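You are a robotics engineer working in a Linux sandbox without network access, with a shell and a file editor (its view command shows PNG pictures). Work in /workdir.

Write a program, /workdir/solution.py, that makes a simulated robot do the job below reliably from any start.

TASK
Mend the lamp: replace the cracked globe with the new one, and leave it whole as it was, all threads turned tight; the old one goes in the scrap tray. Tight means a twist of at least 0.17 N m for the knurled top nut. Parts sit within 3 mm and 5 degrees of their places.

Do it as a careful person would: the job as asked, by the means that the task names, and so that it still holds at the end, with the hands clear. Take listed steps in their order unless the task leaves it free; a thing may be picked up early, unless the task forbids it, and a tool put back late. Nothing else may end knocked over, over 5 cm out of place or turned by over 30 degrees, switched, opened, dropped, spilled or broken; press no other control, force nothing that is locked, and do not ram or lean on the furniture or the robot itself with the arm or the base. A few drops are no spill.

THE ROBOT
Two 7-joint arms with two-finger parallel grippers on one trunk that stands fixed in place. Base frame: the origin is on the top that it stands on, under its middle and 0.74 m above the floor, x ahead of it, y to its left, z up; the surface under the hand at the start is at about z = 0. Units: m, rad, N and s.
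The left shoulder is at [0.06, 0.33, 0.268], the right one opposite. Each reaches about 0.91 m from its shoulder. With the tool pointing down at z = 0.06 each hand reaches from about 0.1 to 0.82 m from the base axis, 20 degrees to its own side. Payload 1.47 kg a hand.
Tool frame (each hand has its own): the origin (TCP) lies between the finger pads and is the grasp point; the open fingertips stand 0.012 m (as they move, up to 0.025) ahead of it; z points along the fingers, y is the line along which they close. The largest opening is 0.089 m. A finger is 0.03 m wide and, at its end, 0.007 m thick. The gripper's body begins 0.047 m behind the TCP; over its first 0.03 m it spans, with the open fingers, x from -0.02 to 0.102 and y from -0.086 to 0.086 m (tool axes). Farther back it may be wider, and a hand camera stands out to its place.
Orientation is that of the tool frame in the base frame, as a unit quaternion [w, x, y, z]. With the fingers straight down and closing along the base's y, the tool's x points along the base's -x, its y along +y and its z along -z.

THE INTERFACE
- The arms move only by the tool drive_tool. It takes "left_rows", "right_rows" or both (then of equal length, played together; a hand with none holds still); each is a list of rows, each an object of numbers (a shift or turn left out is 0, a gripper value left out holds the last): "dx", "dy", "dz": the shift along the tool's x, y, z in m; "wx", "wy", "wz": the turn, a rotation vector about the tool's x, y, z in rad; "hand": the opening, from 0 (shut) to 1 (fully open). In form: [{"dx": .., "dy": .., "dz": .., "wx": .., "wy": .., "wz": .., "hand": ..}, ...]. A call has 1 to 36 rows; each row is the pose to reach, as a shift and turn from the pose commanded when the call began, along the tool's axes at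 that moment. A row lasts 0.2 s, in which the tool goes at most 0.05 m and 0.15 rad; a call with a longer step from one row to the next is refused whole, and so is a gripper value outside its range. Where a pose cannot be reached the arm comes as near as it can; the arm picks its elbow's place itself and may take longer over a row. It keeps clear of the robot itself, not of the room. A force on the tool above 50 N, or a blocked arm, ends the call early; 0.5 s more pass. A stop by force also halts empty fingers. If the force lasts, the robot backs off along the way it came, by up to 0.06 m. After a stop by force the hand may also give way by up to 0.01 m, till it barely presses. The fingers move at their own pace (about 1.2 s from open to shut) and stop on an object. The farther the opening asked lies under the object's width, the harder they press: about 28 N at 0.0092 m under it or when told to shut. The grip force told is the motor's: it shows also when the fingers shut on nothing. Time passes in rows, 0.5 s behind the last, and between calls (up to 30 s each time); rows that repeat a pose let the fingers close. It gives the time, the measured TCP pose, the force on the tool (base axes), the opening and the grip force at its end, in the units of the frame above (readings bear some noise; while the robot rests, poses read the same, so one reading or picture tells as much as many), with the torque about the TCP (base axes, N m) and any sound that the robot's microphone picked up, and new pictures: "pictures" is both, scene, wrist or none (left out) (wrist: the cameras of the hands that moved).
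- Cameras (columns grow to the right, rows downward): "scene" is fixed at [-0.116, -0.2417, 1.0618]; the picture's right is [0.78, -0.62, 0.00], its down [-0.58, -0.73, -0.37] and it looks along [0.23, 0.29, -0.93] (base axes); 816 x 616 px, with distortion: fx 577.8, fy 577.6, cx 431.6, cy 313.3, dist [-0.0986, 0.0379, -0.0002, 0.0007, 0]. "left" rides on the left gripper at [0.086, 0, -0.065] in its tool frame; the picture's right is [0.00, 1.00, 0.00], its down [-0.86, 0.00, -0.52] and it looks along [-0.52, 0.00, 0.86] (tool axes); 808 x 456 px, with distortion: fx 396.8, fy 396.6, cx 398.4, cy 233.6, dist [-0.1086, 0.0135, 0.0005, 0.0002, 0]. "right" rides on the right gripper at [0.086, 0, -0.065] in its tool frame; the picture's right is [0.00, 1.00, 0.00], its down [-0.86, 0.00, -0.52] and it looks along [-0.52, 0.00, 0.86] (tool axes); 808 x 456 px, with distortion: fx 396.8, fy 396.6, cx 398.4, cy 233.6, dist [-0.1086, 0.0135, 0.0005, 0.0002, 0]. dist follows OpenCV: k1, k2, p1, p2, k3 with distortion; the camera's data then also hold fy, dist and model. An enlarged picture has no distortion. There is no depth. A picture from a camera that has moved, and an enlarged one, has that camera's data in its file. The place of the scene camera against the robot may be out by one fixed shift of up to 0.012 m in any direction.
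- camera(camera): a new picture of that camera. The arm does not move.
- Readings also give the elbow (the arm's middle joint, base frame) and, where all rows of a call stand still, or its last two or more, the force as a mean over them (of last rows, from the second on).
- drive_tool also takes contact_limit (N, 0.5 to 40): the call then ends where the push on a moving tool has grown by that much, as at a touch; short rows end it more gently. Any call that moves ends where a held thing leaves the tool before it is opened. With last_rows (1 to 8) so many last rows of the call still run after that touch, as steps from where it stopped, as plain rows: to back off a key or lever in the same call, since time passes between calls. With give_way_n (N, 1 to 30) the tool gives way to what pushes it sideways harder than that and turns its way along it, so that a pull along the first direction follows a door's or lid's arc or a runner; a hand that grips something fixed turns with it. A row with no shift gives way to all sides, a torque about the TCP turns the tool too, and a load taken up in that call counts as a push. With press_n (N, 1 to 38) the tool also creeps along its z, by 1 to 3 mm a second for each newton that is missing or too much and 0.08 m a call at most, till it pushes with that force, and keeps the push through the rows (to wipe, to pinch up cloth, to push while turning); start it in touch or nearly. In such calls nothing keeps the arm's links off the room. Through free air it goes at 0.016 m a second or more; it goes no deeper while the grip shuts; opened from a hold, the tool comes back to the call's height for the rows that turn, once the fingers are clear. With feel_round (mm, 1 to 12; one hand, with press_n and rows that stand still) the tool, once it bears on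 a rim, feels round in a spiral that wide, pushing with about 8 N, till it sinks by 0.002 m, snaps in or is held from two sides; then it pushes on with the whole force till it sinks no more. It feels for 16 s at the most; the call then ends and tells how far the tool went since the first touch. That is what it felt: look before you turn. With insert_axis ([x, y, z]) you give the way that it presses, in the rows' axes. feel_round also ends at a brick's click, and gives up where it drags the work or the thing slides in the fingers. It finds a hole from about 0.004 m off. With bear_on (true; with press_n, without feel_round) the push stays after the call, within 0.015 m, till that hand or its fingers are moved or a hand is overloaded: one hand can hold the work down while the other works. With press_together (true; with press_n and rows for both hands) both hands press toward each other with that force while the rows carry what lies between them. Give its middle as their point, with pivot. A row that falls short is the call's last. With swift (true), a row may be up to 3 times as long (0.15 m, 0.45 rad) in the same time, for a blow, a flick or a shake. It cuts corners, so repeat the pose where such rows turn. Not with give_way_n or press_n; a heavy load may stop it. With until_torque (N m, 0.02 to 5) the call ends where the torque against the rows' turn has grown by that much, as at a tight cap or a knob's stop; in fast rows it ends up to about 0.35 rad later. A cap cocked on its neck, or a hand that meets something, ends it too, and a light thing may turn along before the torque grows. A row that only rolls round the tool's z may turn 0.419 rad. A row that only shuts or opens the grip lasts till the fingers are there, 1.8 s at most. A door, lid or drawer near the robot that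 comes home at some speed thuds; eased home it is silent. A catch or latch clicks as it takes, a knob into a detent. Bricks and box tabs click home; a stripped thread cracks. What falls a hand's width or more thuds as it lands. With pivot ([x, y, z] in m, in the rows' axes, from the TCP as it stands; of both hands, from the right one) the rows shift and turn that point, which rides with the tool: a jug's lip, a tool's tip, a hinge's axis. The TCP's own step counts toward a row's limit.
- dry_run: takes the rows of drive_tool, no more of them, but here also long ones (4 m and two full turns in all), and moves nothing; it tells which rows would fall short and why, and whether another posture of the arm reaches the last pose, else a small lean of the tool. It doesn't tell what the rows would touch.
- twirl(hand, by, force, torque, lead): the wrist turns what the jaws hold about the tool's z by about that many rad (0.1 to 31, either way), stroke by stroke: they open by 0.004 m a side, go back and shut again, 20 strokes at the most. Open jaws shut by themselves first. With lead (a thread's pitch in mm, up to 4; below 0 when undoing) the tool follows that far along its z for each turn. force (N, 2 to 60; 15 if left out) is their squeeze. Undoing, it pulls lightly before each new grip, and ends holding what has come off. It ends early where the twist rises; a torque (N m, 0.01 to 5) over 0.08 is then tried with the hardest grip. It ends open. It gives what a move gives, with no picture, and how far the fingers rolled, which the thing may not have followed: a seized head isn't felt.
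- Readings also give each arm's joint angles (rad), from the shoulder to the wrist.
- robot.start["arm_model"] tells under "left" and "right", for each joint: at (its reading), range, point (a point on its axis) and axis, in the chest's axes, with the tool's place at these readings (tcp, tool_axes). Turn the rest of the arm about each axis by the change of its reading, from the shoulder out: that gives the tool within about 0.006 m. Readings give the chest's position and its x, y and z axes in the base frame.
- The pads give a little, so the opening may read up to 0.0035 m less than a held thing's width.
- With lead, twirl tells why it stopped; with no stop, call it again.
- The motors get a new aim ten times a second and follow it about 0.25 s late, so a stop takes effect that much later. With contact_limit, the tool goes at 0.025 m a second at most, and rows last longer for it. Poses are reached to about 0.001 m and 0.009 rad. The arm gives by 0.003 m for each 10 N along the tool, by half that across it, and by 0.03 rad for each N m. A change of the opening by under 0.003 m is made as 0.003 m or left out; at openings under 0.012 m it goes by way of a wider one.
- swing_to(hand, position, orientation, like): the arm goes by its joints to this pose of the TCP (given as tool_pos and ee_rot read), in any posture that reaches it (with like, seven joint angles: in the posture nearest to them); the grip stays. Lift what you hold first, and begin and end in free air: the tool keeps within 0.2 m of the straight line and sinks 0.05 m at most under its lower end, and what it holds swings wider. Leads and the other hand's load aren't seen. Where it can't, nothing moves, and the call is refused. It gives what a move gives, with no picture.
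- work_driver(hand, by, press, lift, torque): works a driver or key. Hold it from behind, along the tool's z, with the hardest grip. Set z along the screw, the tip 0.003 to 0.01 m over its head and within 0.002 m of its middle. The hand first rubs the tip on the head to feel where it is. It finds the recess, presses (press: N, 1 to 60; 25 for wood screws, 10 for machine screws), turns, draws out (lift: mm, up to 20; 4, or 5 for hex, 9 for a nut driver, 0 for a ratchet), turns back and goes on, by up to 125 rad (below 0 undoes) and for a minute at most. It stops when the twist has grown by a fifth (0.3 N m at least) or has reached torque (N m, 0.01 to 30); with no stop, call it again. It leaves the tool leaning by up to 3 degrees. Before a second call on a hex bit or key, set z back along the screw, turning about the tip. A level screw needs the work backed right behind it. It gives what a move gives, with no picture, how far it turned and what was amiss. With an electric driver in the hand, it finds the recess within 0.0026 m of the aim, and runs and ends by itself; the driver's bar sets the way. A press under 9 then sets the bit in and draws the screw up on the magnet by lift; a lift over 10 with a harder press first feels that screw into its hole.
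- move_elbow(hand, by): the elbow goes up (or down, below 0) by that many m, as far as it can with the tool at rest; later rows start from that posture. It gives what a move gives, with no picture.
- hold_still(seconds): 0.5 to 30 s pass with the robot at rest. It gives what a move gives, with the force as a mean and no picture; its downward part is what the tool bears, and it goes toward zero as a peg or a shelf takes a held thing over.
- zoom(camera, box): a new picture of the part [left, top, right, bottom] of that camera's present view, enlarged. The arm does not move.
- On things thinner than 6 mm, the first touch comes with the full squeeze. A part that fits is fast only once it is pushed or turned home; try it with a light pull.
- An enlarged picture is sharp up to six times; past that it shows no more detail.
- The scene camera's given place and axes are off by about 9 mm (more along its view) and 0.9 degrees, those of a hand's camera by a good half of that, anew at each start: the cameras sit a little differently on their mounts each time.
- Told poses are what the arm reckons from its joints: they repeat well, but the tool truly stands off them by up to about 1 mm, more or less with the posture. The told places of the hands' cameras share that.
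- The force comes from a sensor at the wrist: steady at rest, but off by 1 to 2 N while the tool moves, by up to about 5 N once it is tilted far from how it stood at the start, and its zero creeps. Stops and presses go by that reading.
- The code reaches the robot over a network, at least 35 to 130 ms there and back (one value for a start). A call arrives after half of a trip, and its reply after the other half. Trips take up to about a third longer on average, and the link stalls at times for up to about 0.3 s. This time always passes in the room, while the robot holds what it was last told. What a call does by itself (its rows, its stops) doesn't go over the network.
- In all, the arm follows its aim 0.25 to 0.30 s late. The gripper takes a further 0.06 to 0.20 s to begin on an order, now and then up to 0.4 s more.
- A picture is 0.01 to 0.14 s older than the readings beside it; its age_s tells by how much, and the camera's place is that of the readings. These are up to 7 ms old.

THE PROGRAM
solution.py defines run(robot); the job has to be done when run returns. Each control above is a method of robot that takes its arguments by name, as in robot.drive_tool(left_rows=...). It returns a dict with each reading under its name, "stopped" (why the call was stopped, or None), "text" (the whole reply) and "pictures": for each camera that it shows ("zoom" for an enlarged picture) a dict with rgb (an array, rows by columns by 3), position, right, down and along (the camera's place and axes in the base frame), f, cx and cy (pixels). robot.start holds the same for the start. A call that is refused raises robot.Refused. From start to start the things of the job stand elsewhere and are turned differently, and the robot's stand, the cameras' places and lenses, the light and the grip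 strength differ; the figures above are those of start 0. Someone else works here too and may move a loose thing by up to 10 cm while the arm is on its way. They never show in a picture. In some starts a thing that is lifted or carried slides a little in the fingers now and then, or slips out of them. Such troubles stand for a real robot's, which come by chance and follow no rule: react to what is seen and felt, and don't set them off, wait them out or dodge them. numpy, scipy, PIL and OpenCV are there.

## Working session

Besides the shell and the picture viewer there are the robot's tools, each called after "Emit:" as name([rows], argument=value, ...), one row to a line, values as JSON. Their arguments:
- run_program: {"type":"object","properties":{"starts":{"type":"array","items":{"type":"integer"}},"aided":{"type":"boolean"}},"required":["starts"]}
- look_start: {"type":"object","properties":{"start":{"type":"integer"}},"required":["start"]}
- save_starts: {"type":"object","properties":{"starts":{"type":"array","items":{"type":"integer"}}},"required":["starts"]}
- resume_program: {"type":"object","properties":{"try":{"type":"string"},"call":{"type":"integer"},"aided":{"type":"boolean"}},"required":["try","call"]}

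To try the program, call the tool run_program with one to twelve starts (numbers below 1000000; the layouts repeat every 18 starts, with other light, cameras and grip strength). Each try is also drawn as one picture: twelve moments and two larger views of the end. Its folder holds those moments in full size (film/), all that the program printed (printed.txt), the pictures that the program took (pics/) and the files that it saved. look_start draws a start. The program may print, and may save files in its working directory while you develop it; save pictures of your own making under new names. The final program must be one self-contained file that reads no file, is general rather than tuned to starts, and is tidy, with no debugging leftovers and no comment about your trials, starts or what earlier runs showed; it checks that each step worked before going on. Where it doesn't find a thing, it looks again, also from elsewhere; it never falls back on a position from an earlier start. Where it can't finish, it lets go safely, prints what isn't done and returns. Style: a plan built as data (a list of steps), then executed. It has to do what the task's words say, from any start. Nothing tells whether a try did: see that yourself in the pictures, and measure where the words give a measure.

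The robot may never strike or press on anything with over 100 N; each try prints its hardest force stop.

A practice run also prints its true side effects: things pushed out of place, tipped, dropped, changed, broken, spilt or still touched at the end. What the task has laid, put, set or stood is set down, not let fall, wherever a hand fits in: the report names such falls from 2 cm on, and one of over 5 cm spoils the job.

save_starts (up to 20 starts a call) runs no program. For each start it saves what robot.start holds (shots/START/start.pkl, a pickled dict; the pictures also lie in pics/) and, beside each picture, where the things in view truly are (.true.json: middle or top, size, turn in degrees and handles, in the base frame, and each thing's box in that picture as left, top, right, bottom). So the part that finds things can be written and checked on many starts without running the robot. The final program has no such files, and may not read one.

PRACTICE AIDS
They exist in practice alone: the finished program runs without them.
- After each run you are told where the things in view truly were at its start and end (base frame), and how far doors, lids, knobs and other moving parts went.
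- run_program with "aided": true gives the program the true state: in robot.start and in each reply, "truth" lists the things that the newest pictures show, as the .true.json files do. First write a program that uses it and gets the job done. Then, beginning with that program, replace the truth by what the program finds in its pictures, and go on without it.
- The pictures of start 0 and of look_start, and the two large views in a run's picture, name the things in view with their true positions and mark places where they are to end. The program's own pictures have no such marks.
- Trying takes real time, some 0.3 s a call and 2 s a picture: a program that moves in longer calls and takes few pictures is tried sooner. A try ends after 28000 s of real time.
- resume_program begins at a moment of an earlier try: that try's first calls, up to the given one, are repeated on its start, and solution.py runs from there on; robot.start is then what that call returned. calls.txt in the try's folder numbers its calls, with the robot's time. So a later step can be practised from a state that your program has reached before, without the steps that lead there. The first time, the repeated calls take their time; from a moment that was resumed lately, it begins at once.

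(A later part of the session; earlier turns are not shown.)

```bash
cd /workdir; cat src/e_chain.py src/f_room.py src/g_route.py
```

```text
# ---------------------------------------------------------------- the arm's build

def balls(a, b, radius):
    """Balls (x, y, z, radius) that fill a capsule."""
    count = int(np.ceil(np.linalg.norm(np.subtract(b, a)) / max(0.9 * radius, 0.012))) + 1
    return np.c_[np.linspace(a, b, count), np.full(count, radius)]


# Capsules of the right arm with all joints at zero, from its base: (link, end, end, radius). The left is its mirror.
LINKS = [(0, (0, 0, .03), (0, 0, .16), .057), (1, (0, 0, .21), (0, 0, .268), .052),
         (2, (0, .078, .268), (0, .078, .38), .05), (2, (0, .03, .385), (0, 0, .45), .05),
         (3, (.015, 0, .5), (.052, 0, .56), .048), (4, (.052, -.058, .56), (-.025, -.058, .645), .045),
         (4, (-.025, 0, .65), (-.025, 0, .77), .043), (5, (-.025, -.03, .8), (-.025, -.06, .84), .035),
         (5, (-.025, -.055, .87), (-.025, -.055, .905), .038), (6, (-.025, 0, .903), (-.06, 0, .903), .044),
         (6, (-.101, 0, .89), (-.101, 0, .99), .043)]
# The gripper's body, knuckles, side box and camera, in the tool frame.
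GRIPPER = np.vstack([balls((0, -.022, -.115), (0, .022, -.115), .036), balls((0, -.028, -.08), (0, .028, -.08), .03),
                     balls((0, -.066, -.06), (0, .066, -.06), .021), balls((-.04, 0, -.12), (-.04, 0, -.095), .023),
                     balls((.055, 0, -.087), (.088, 0, -.072), .019)])
MAST = np.vstack([balls((0, 0, .02), (0, 0, .06), .047), balls((.04, 0, .1), (-.08, 0, .1), .032),
                  balls((0, 0, .13), (-.115, 0, .55), .024), balls((-.12, 0, .58), (-.16, 0, .78), .035),
                  balls((-.14, -.03, .85), (-.14, .03, .85), .06)])


def finger_balls(width):
    tip = fingertip(width)
    return np.array([(x, side * (width / 2 + out), tip - back, radius) for side in (-1, 1) for x in (-0.008, 0.008)
                     for out, back, radius in ((0.004, 0.008, 0.008), (0.007, 0.024, 0.01), (0.012, 0.043, 0.014))])


def body_balls(body):
    """Balls that about fill a small body."""
    radius = min(0.45 * body.radius, body.height / 2)
    heights = np.linspace(radius, body.height - radius, 3)
    centres = body.rings([body.radius - 0.8 * radius] * 3, heights)[:, ::3].reshape(-1, 3)
    return np.c_[centres, np.full(len(centres), radius)]


class Chain:
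    """One arm's kinematics, for many postures at a time."""

    def __init__(self, start, side):
        model = start['arm_model'][side]
        chest, origin = np.array(start['chest axes'], float).T, np.array(start['chest position'], float)
        self.at, self.limits = np.array(model['at'], float), np.array(model['range'], float).T
        self.points, self.axes = np.array(model['point']) @ chest.T + origin, unit(np.array(model['axis']) @ chest.T)
        self.tcp, self.tool = chest @ model['tcp'] + origin, chest @ np.array(model['tool_axes']).T
        self.base, self.sense = self.points[0] * [1, 1, 0], np.sign(self.axes[0, 2])
        self.skews = np.cross(np.eye(3), self.axes[:, None])
        turns, shifts = self.frames(np.zeros((1, 7)))
        parts = [(link, balls(a, b, radius)) for link, a, b, radius in LINKS]
        self.link = np.concatenate([[link] * len(part) for link, part in parts])
        self.balls = np.vstack([part for _, part in parts])
        placed = self.balls[:, :3] * [1, self.sense, 1] + self.base - shifts[0, self.link]
        self.balls[:, :3] = np.einsum('bji,bj->bi', turns[0, self.link], placed)

    def frames(self, q):
        """Turn and shift of each link from where it stood in the model."""
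        angle = (q - self.at)[..., None, None]
        own = np.eye(3) + np.sin(angle) * self.skews + (1 - np.cos(angle)) * (self.skews @ self.skews)
        turns, shifts = [np.tile(np.eye(3), (len(q), 1, 1))], [np.zeros((len(q), 3))]
        for i, point in enumerate(self.points):
            turns.append(turns[-1] @ own[:, i])
            shifts.append(shifts[-1] + (turns[-2] - turns[-1]) @ point)
        return np.stack(turns, 1), np.stack(shifts, 1)

    def pose(self, q):
        turns, shifts = self.frames(q)
        return turns[:, 7] @ self.tcp + shifts[:, 7], turns[:, 7] @ self.tool

    def bulk(self, q, extra):
        """Centres and radii of the balls of the arm, the gripper and the extra ones (tool frame), and their links."""
        turns, shifts = self.frames(q)
        hand = np.vstack([GRIPPER, extra])
        points = np.vstack([self.balls[:, :3], self.tcp + hand[:, :3] @ self.tool.T])
        link = np.r_[self.link, [7] * len(hand)]
        return np.einsum('nbij,bj->nbi', turns[:, link], points) + shifts[:, link], np.r_[self.balls[:, 3], hand[:, 3]], link

    def motion(self, q):
        """The tool's place and axes, and how each joint shifts and turns it (turns weighed by 0.3 m)."""
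        turns, shifts = self.frames(q)
        tcp, tool = turns[:, 7] @ self.tcp + shifts[:, 7], turns[:, 7] @ self.tool
        spins = np.einsum('njab,jb->nja', turns[:, :7], self.axes)
        levers = tcp[:, None] - np.einsum('njab,jb->nja', turns[:, :7], self.points) - shifts[:, :7]
        return tcp, tool, np.concatenate([np.cross(spins, levers), 0.3 * spins], 2)

    def solve(self, q, position, axes, rounds=5, any_roll=False):
        """Moves the postures to a tool pose by the least joint motion; returns them and which have got there."""
        for _ in range(rounds + 1):
            tcp, tool, rates = self.motion(q)
            if any_roll:
                twist = np.cross(tool[..., 2], axes[..., 2])
            else:
                twist = Rotation.from_matrix(axes @ tool.transpose(0, 2, 1)).as_rotvec()
            miss = np.c_[position - tcp, 0.3 * twist]
            step = (rates @ np.linalg.solve(rates.transpose(0, 2, 1) @ rates + 1e-4 * np.eye(6), miss[..., None]))[..., 0]
            q = np.clip(q + step / np.maximum(1, abs(step).max(1, keepdims=True) / 0.5), *self.limits)
        return q, (np.linalg.norm(miss, axis=1) < 5e-4) & (np.sum(tool[..., 2] * axes[..., 2], -1) > 0.9)

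# ---------------------------------------------------------------- the room

CELL = 0.015
GRID = np.stack(np.meshgrid(*(np.arange(low, high, CELL) for low, high in ((-0.7, 1.1), (-1.2, 1.2), (0, 0.31))),
                            indexing='ij'), -1)


def field_at(field, points):
    index = np.moveaxis(points[..., :field.ndim] - GRID[0, 0, 0, :field.ndim], -1, 0) / CELL
    return ndimage.map_coordinates(field, index, order=1, mode='nearest')


def hull_of(points):
    """The cells of the ground that lie in the convex hull of the points."""
    index = np.round((points[:, 1::-1] - GRID[0, 0, 0, 1::-1]) / CELL).astype(np.int32)
    return cv2.fillConvexPoly(np.zeros(GRID.shape[:2], np.uint8), cv2.convexHull(index), 1) > 0


class Room:
    """What the pictures tell of the space over the bench: a ray that ends on wood has met nothing on its way.
    Walls are of wood too, so the ground is trusted only near the things, the places and the robot's points."""

    def __init__(self, views, things, places, robot):
        free, barred = np.zeros((2,) + GRID.shape[:3], bool)
        for view in views:
            wood, clear = (view.colours[WOOD] > 0.5).astype(np.uint8), view.clear * view.roomy
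            wood = cv2.morphologyEx(wood, cv2.MORPH_CLOSE, np.ones((7, 7), np.uint8)) * clear
            unknown = np.ones_like(wood)
            for thing in things:
                for _, points in thing.patches():
                    view.fill(unknown, points, 0)
            pixels, depth = view.pixels(GRID), view.depth(GRID)
            doubt = np.where(depth > 0.05, view.doubt * view.f / np.maximum(depth, 0.05), np.inf)
            inward = [view.sample(cv2.distanceTransform(mask, cv2.DIST_L2, 3), pixels)
                      for mask in (wood, clear - wood, unknown)]
            free |= inward[0] > 0.4 * doubt
            barred |= (inward[1] > 2) & (inward[2] > 1.5 * doubt)
        trusted = np.vstack([places] + [thing.foot for thing in things])
        beyond = [ndimage.distance_transform_edt(~hull_of(x)) * CELL for x in (trusted, np.vstack([trusted, robot]))]
        self.trust = np.maximum(0.16 - beyond[0], 0.08 - beyond[1])
        self.bare = ndimage.distance_transform_edt(free[..., 0]) * CELL - CELL / 2
        bench = hull_of(np.vstack([GRID[self.bare > 0.04][:, 0], trusted]))
        clutter = barred & ~free
        clutter &= ndimage.binary_opening(clutter[..., 0] & bench, np.ones((3, 3)))[..., None]
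        clutter[0, 0, 0] = True
        self.clutter = (ndimage.distance_transform_edt(~clutter) - ndimage.distance_transform_edt(clutter)) * CELL

    def gaps(self, points):
        """How far these points are from the clutter, and from the end of the trusted ground."""
        clutter = field_at(self.clutter, points) + np.maximum(points[..., 2] - GRID[0, 0, -1, 2], 0)
        return clutter, field_at(self.trust, points)

# ---------------------------------------------------------------- planning (costs are in seconds)

BLOCKED = 1000.0


def strain(gap, margin=0.05):
    return 20 * np.maximum(1 - gap / margin, 0) ** 2


def duration(a, b):
    move = abs(a - b)
    return move.max(-1) + 0.4 * move[..., :6].sum(-1)


def ball_gap(centres, radii, others, other_radii):
    """The least gap between two sets of balls, for each posture."""
    square = np.sum(centres ** 2, -1)[..., None] + np.sum(others ** 2, -1)[..., None, :] \
        - 2 * centres @ np.swapaxes(others, -1, -2)
    return (np.sqrt(np.maximum(square, 0)) - radii[:, None] - other_radii).min((-1, -2))


class Planner:
    """Finds postures and routes for one arm with what it holds (extra: balls in the tool frame)."""

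    def __init__(self, chain, extra, room, things, robot_balls, shunned=()):
        self.chain, self.extra, self.room, self.things = chain, extra, room, things
        self.robot_balls, self.shunned = robot_balls, np.reshape(shunned, (-1, 7))

    def crowding(self, q, target=None):
        """What it costs to be in these postures. With a target, the hand may touch that thing and the bench."""
        centres, radii, link = self.chain.bulk(q, self.extra)
        moving, wary = link >= 2, (link >= 2) & ((link < 7) | (target is None))
        gaps = [ball_gap(centres[:, moving], radii[moving], self.robot_balls[:, :3], self.robot_balls[:, 3]),
                (centres[:, wary, 2] - radii[wary]).min(1)]
        for outer, inner in ((link == 7, link <= 3), ((link == 5) | (link == 6), link <= 2)):
            gaps.append(ball_gap(centres[:, outer], radii[outer], centres[:, inner], radii[inner]))
        for name, thing in self.things.items():
            which = wary if name == target else moving
            x, y, z = np.moveaxis(centres[:, which], -1, 0)
            for at_x, at_y, radius, bottom, top in thing.drums():
                aside = np.maximum(np.hypot(x - at_x, y - at_y) - radius, 0)
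                gaps.append((np.hypot(aside, z - np.clip(z, bottom, top)) - radii[which]).min(1))
        gap = np.min(gaps, 0)
        clutter, ground = ((x - radii[moving]).min(1) for x in self.room.gaps(centres[:, moving]))
        return BLOCKED * (gap < 0.004) + strain(gap) + strain(clutter) + 0.5 * strain(ground, 0.03)

    def awkwardness(self, q):
        """The cost of working near joint limits, near full stretch, or as in a posture that has failed."""
        spare = np.minimum(q - self.chain.limits[0], self.chain.limits[1] - q).min(1)
        agility = np.linalg.svd(self.chain.motion(q)[2], compute_uv=False)[:, -1]
        failed = np.sum(abs(q[:, None] - self.shunned).max(2) < 0.35, 1)
        return strain(spare, 0.45) + strain(agility, 0.11) + 30 * failed

    def glide(self, q, position, roll=0.0, target=None):
        """Follows a straight move of the tool, with a roll, from these postures: its cost and the postures on the way."""
        start, axes = self.chain.pose(q)
        count = int(np.ceil(max(np.linalg.norm(position - start, axis=1).max() / 0.06, abs(roll) / 0.5, 1)))
        steps, lost = [q], np.zeros(len(q), bool)
        for share in np.arange(1, count + 1) / count:
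            q, reached = self.chain.solve(q, start + share * (position - start), axes @ turned(share * roll * UP))
            steps.append(q)
            lost |= ~reached
        cost = np.max([self.crowding(step, target) + self.awkwardness(step) for step in steps], 0)
        return cost + BLOCKED * lost, np.stack(steps, 1)

    def stations(self, place, low, high, target=None, roll=0.0):
        """Ways to work up and down over a place, with a roll at the low end.
        Returns their costs and their postures (station, step, joint), which run from the top down."""
        chain, bottom = self.chain, np.r_[place[:2], low]
        seeds = np.random.default_rng(0).uniform(*(0.7 * chain.limits + 0.3 * chain.limits.mean(0)), (160, 7))
        seeds[:, 0] = chain.sense * np.arctan2(*(bottom - chain.base)[1::-1])
        seeds[:60, 1:6] = [-0.3, 0, 2, 0, 1.3] + 0.5 * seeds[:60, 1:6] * [0, 1, 0, 0, 0]
        q, reached = chain.solve(seeds, bottom, DOWNWARD, rounds=30, any_roll=True)
        if not reached.any():
            return np.array([10 * BLOCKED]), chain.at[None, None]
        q = q[reached] * ([1] * 6 + [0])
        q = q[np.sort(np.unique(np.round(q / 0.3), axis=0, return_index=True)[1])]
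        middles = np.arange(-6, 7) * 0.4 * (1 - abs(roll) / 5.5)
        q = (q[:, None] + np.outer(middles, np.eye(7)[6])).reshape(-1, 7)
        cost = self.crowding(q, target) + self.awkwardness(q) + 2 * abs(q[:, [2, 4]]).sum(1)
        q = q[np.argsort(cost)[:130]]
        if roll:
            q = self.glide(q, bottom, -roll / 2, target)[1][:, -1]
        cost, column = self.glide(q, np.r_[place[:2], high], 0.0, target)
        rolling, sweep = self.glide(q, bottom, roll, target)
        return np.maximum(cost, rolling) + 0.5 * abs(q[:, [2, 4]]).sum(1), np.concatenate([column[:, ::-1], sweep], 1)

    def leg_costs(self, starts, goals):
        counts = np.ceil(duration(starts, goals) / 0.16).astype(int) + 1
        q = np.vstack([np.linspace(a, b, n + 2)[1:-1] for a, b, n in zip(starts, goals, counts)])
        cost = np.concatenate([self.crowding(chunk) for chunk in np.array_split(q, len(q) // 500 + 1)])
        return np.array([leg.max() + 0.1 * leg.sum() for leg in np.split(cost, np.cumsum(counts)[:-1])]) \
            + duration(starts, goals) + 1

    def route(self, start, goal):
        """The cheapest way found from one posture to another, as its cost and the postures to go by."""
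        best = self.leg_costs(start[None], goal[None])[0], [start, goal]
        fair = duration(start, goal) + 4 + 2 * self.crowding(np.array([start, goal])).max()
        for spread in (0.3, 0.7):
            if best[0] < fair + 20 * (spread > 0.5):
                break
            chance = np.random.default_rng(len(self.shunned))
            vias = start + np.outer(np.linspace(0, 1, 120), goal - start) + spread * chance.normal(size=(120, 7))
            places = self.chain.pose(vias)[0]
            places[:, 2] = np.clip(places[:, 2], 0.4, 0.55)
            vias[::2] = self.chain.solve(vias[::2], places[::2], DOWNWARD, any_roll=True)[0]
            vias = np.clip(vias, self.chain.limits[0] + 0.15, self.chain.limits[1] - 0.15)
            detour = self.crowding(vias) + 0.5 * self.awkwardness(vias) + duration(start, vias) + duration(vias, goal)
            nodes = np.vstack([start, vias[np.argsort(detour)[:int(12 + 20 * spread)]], goal])
            costs, pairs = np.zeros((len(nodes), len(nodes))), np.triu_indices(len(nodes), 1)
            costs[pairs] = self.leg_costs(nodes[pairs[0]], nodes[pairs[1]])
            total, before = dijkstra(costs, directed=False, indices=len(nodes) - 1, return_predecessors=True)
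            order = [0]
            while before[order[-1]] >= 0:
                order.append(before[order[-1]])
            if total[0] < best[0]:
                best = total[0], list(nodes[order])
        return best
```

```bash
cd /workdir; cat src/h_arm.py src/i_job.py
```

```text
# ---------------------------------------------------------------- an arm

FULL_OPENING = 0.089
ROW_KEYS = ('dx', 'dy', 'dz', 'wx', 'wy', 'wz')


class Slipped(Trouble):
    """The held part has left the fingers."""


class Arm:
    """Moves one arm, and keeps what it holds (load: its name; held: its body in the tool frame)."""

    def __init__(self, robot, readings, side):
        self.robot, self.readings, self.side = robot, readings, side
        self.chain = Chain(robot.start, side)
        self.aim, self.opening = self.pose, self.width
        self.load, self.held, self.shunned = None, None, []

    def reading(self, name):
        return np.array(self.readings[f'{self.side}_{name}'], float)

    @property
    def pose(self):
        return self.reading('tool_pos'), Rotation.from_quat(np.roll(self.reading('ee_rot'), -1)).as_matrix()

    @property
    def posture(self):
        return self.reading('joint angles')

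    @property
    def width(self):
        return float(self.reading('grip_width'))

    @property
    def holding(self):
        position, axes = self.pose
        return part_at(self.load, position + axes @ self.held.foot, axes @ self.held.axis)

    def hold(self, name, body):
        position, axes = self.pose
        self.load, self.held = name, part_at(name, (body.foot - position) @ axes, body.axis @ axes)

    def extra_balls(self):
        return np.vstack([finger_balls(self.width)] + ([body_balls(self.held)] if self.load else []))

    def bulk(self):
        centres, radii, link = self.chain.bulk(self.posture[None], self.extra_balls())
        return np.c_[centres[0], radii], link

    def call(self, control, **arguments):
        """Makes a call; tells whether it was stopped."""
        try:
            reply = getattr(self.robot, control)(**arguments)
        except self.robot.Refused as refusal:
            raise Trouble(f'the {self.side} arm refused a move: {refusal}')
        self.readings.update(reply)
        if reply['stopped'] or 'press_n' in arguments:
            self.aim = self.pose
        if self.load and self.width < 0.6 * PARTS[self.load].width:
            raise Slipped(f'the {self.load} slipped out of the fingers')
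        return bool(reply['stopped'])

    def play(self, moves, **options):
        """Plays shifts and turns from the commanded pose; tells whether a limit among the options ended them."""
        rows = [dict(zip(ROW_KEYS, map(float, move)), hand=self.opening / FULL_OPENING) for move in moves]
        position, axes = self.aim
        self.aim = position + axes @ moves[-1][:3], axes @ turned(moves[-1][3:])
        stopped = self.call('drive_tool', **{f'{self.side}_rows': rows}, **options)
        if stopped and not {'contact_limit', 'until_torque'} & set(options):
            raise Trouble(f'the {self.side} arm was stopped: {self.readings["stopped"]}')
        self.check_arrival()
        return stopped

    def check_arrival(self):
        (position, axes), (wanted, wanted_axes) = self.pose, self.aim
        if np.linalg.norm(position - wanted) > 0.005 or np.linalg.norm(axes - wanted_axes) > 0.07:
            self.aim = self.pose
            self.shunned.append(self.posture)
            raise Trouble(f'the {self.side} arm fell short')

    def drive(self, position, axes=None, step=0.04, **options):
        start, start_axes = self.aim
        turn = Rotation.from_matrix(start_axes.T @ (start_axes if axes is None else axes)).as_rotvec()
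        count = int(min(36, 1 + max(np.linalg.norm(position - start) / step, np.linalg.norm(turn) / 0.13)))
        return self.play(np.outer(np.arange(1, count + 1) / count, np.r_[(position - start) @ start_axes, turn]),
                         **options)

    def rise_to(self, height, **options):
        return self.drive(np.r_[self.aim[0][:2], height], **options)

    def roll(self, angle, step=0.38, pauses=0, **options):
        count = int(min(36 - pauses, np.ceil(abs(angle) / step)))
        return self.play(np.outer(np.r_[np.zeros(pauses), np.arange(1, count + 1) / count], angle * np.eye(6)[5]),
                         **options)

    def set_jaws(self, opening):
        self.opening = opening
        self.play(np.zeros((1, 6)))

    def swing(self, goal):
        """Goes by the joints, in pieces along which the tool neither strays nor sinks much."""
        line = np.linspace(self.posture, goal, 25)
        places, axes = self.chain.pose(line)
        first = 0
        while first < len(line) - 1:
            for last in range(len(line) - 1, first, -1):
                piece = places[first:last + 1]
                stray = piece - np.linspace(piece[0], piece[-1], len(piece))
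                if np.linalg.norm(stray, axis=1).max() < 0.12 and piece[:, 2].min() > piece[[0, -1], 2].min() - 0.03:
                    break
            quaternion = np.roll(Rotation.from_matrix(axes[last]).as_quat(), 1)
            stopped = self.call('swing_to', hand=self.side, position=places[last].tolist(),
                                orientation=quaternion.tolist(), like=line[last].tolist())
            if stopped:
                raise Trouble(f'the {self.side} arm was stopped: {self.readings["stopped"]}')
            self.aim, first = (places[last], axes[last]), last
            self.check_arrival()
            if abs(self.posture - line[last]).max() > 0.4:
                raise Trouble(f'the {self.side} arm took another posture than planned')

# ---------------------------------------------------------------- the job

Station = namedtuple('Station', 'arm cost postures roll')
TRAVEL_HEIGHT = 0.34
FIRST_FIT = (30, 20, 12, 8, 5, 2.5, 2, 1.5, 1.5)
ON_BENCH = np.array([0.01, 0.01, 0, 0, 0, 0])


class Moved(Trouble):
    """A thing is not where it was thought to be, so the step is planned anew."""


class Workshop:
    """Knows where things are, looks at them, and brings a hand over them."""

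    def __init__(self, robot):
        self.robot, self.readings = robot, dict(robot.start)
        self.arms = [Arm(robot, self.readings, side) for side in ('left', 'right')]
        self.first_places = [place for arm in self.arms for place in (arm.chain.base, arm.pose[0])]
        self.first_bulk = np.vstack([arm.bulk()[0][:, :3] for arm in self.arms])
        self.stack, self.things, self.mounts = ['cracked globe', 'shade', 'cowl', 'top nut'], {}, {}
        self.views = [(camera, self.look(camera, picture=picture)) for camera, picture in robot.start['pictures'].items()]
        self.room = None

    def other(self, arm):
        return self.arms[arm is self.arms[0]]

    def restack(self, stack):
        self.stack, self.things['lamp'] = stack, lamp_with(stack, self.things['lamp'].foot)

    # ---- looking

    def look(self, camera, focus=None, picture=None):
        view = View(picture or self.robot.camera(camera=camera)['pictures'][camera], self.mounts.get(camera))
        within = np.inf if focus is None else view.depth(focus.middle)
        view.cover_balls(MAST[:, :3], MAST[:, 3], within)
        for arm in self.arms:
            bulk, link = arm.bulk()
            if arm.side == camera:
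                view.cover_fingers(*arm.pose, arm.width, 0.002 if camera in self.mounts else 0.012)
                bulk = bulk[link < 5]
            view.cover_balls(bulk[:, :3], bulk[:, 3] + 0.004, within)
        return view

    def map_room(self):
        self.room = Room([view for _, view in self.views], self.things.values(), self.first_places, self.first_bulk)

    def matches(self, name, views, centre, reach):
        """Places where the views show that thing, best first, leaving out those that another thing takes up."""
        centre = centre * [1, 1, 0]
        if name == 'tray':
            bodies = [Tray(centre, yaw) for yaw in np.linspace(0, np.pi, 4 if reach > 0.3 else 10, endpoint=False)]
        else:
            bodies = [lamp_with(self.stack, centre) if name == 'lamp' else part_at(name, centre)]
        taken = [self.things[other] for other in ('lamp', 'tray') if other in self.things and other != name]
        return [body for score, body in search(views, bodies, reach) if score > 0.2
                and all(np.linalg.norm((body.foot - other.foot)[:2]) > 0.065 for other in taken)]

    def hunt(self, name, views):
        """Searches the whole bench for a thing: in the views given, then from one lookout after another."""
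        lookouts = itertools.product((0.0, -0.8, 0.8), self.arms)
        while True:
            found = self.matches(name, views, np.array([0.3, 0, 0]), 0.75)
            if found:
                self.things[name] = found[0]
                return
            bearing, arm = next(lookouts, (None, None))
            if arm is None:
                raise Trouble(f'the {name} is nowhere to be seen')
            if self.room is None:
                self.map_room()
            place = arm.chain.base + 0.42 * np.array([np.cos(bearing), np.sin(bearing), 0])
            station = self.station(arm, place, 0.44, [0.45], None, [0.0])
            if station.cost < 60:
                self.travel(station)
                views = [self.look(arm.side), self.look('scene')]

    def sight(self, arm, name, view=None):
        """Finds a thing under the hand exactly, and says so if it has moved far."""
        thought = self.things[name]
        view = view or self.look(arm.side, thought)
        seen = self.make_out(arm, name, view)
        if seen is None:
            self.rise(arm)
            self.hunt(name, [self.look(camera) for camera in ('scene', 'left', 'right')])
            raise Moved(f'the {name} was not under the hand')
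        self.things[name] = seen
        if arm.side not in self.mounts and name != 'tray' and np.linalg.norm(seen.foot - thought.foot) < 0.06:
            self.calibrate(arm, name, view)
            raise Moved('the camera is now set')
        if np.linalg.norm(seen.foot - thought.foot) > 0.025:
            raise Moved(f'the {name} stands elsewhere')
        return view

    def make_out(self, arm, name, view):
        thought, hiding = self.things[name], [arm.holding] if arm.load else []
        if name == 'tray' or arm.side not in self.mounts:
            for body in hiding:
                view.cover_body(body)
            return next(iter(self.matches(name, [view], thought.foot, 0.15)), None)
        body, _, found = fit([view], thought, ON_BENCH, hiding, FIRST_FIT[2:])
        if found > 0.5:
            return body
        fits = [fit([view], match, ON_BENCH, hiding, FIRST_FIT[1:])
                for match in self.matches(name, [view], thought.foot, 0.15)[:3]]
        body, _, found = max(fits + [(body, None, found)], key=lambda result: result[2])
        return body if found > 0.3 else None

    def calibrate(self, arm, name, first_view):
        """Finds how the hand's camera is mounted, from looks at one thing with the hand rolled to and fro."""
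        thing, views, (top, axes) = self.things[name], [first_view], arm.aim
        planner, low = self.planner(arm, alone=False), thing.foot[2] + thing.height + 0.05
        for height, way in ((max(low, top[2] - 0.07), 1), (max(low, top[2] - 0.17), -1)):
            place, posture = np.r_[thing.foot[:2], height], arm.posture[None]
            rolls = [way * angle for angle in (2.8, 2.1, 1.4, 0.7, 0, -0.7, -1.4, -2.1)]
            roll = min(rolls, key=lambda r: planner.glide(posture, place, r, name)[0][0] - 8 * min(abs(r), 2.1) - way * r)
            arm.drive(place, arm.aim[1] @ turned(roll * UP))
            views.append(self.look(arm.side, thing))
        arm.rise_to(top[2])
        thing, mount, found = fit(views, thing, 2 * ON_BENCH, (), FIRST_FIT, np.zeros(6))
        if found < 0.3:
            raise Trouble(f'the {name} does not show clearly')
        self.things[name], self.mounts[arm.side] = thing, mount
        self.views += [(arm.side, view) for view in views]
        for camera, view in self.views:
            view.remount(self.mounts.get(camera))
        self.map_room()

    # ---- getting there

    def planner(self, arm, alone=True, extra=None):
        """A planner for the arm; alone, it reckons that the other arm will make way."""
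        bulk, link = self.other(arm).bulk()
        return Planner(arm.chain, arm.extra_balls() if extra is None else extra, self.room, self.things,
                       np.vstack([MAST, bulk[link < 2] if alone else bulk]), arm.shunned)

    def station(self, arm, place, low, highs, target, rolls=(0.0,), extra=None, coming_from=None):
        """The best way for an arm to work over a place; the first of the heights and rolls are the ones liked best."""
        planner, best = self.planner(arm, extra=extra), Station(arm, np.inf, None, 0.0)
        posture = arm.posture if coming_from is None else coming_from
        for roll, high in itertools.product(rolls, highs):
            makeshift = 12 * abs(roll - rolls[0]) + 60 * (highs[0] - high)
            if makeshift < best.cost - 8:
                costs, postures = planner.stations(place, low, high, target, roll)
                costs += makeshift + duration(posture, postures[:, 0])
                if costs.min() < best.cost:
                    best = Station(arm, costs.min(), postures[costs.argmin()], roll)
        return best

    def travel(self, station):
        """Brings the arm to the top of a station, the other arm making way if it has to."""
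        arm, goal = station.arm, station.postures[0]
        if station.cost >= BLOCKED:
            raise Trouble('the place is out of reach')
        cost, route = self.planner(arm).route(arm.posture, goal)
        if cost >= BLOCKED:
            arm.shunned.append(goal)
            raise Trouble('no clear way was found')
        needed = np.vstack([np.linspace(a, b, 8) for a, b in zip(route, route[1:])] + [station.postures])
        centres, radii, _ = arm.chain.bulk(needed, arm.extra_balls())
        self.make_way(self.other(arm), centres.reshape(-1, 3), np.tile(radii, len(needed)))
        for posture in route[1:]:
            arm.swing(posture)

    def make_way(self, arm, needed, needed_radii):
        def gap(postures):
            centres, radii, link = arm.chain.bulk(postures, arm.extra_balls())
            far = link >= 2
            return np.array([ball_gap(row[far], radii[far], needed, needed_radii) for row in centres])

        if gap(arm.posture[None])[0] > 0.05:
            return
        planner, chain = self.planner(arm, alone=False), arm.chain
        bearing, reach, height = np.array(list(itertools.product(np.arange(-2.6, 2.7, 0.2), (0.28, 0.42), (0.4, 0.55)))).T
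        postures = np.tile([0, -0.3, 0, 2, 0, 1.3, np.clip(arm.posture[6], -2.3, 2.3)], (len(bearing), 1))
        postures[:, 0] = chain.sense * bearing
        places = chain.base + np.c_[reach * np.cos(bearing), reach * np.sin(bearing), height]
        postures = chain.solve(postures, places, DOWNWARD, rounds=10, any_roll=True)[0]
        gaps = gap(postures)
        costs = planner.crowding(postures) + 2 * strain(gaps, 0.15) + BLOCKED * (gaps < 0.01) + duration(arm.posture, postures)
        for k in np.argsort(costs)[:5]:
            cost, route = planner.route(arm.posture, postures[k])
            if max(cost, costs[k]) < BLOCKED:
                for posture in route[1:]:
                    arm.swing(posture)
                return
        raise Trouble(f'the {arm.side} arm cannot make way')

    def rise(self, arm):
        """Takes the hand straight up, as far toward the height for travel as it can go."""
        place, planner = arm.aim[0], self.planner(arm, alone=False)
        for height in np.arange(TRAVEL_HEIGHT, place[2] + 0.01, -0.015):
            steps = planner.glide(arm.posture[None], np.r_[place[:2], height])[1]
            if planner.awkwardness(steps[:, -1])[0] < 14 + planner.awkwardness(steps[:, 0])[0]:
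                arm.rise_to(height)
                return
```

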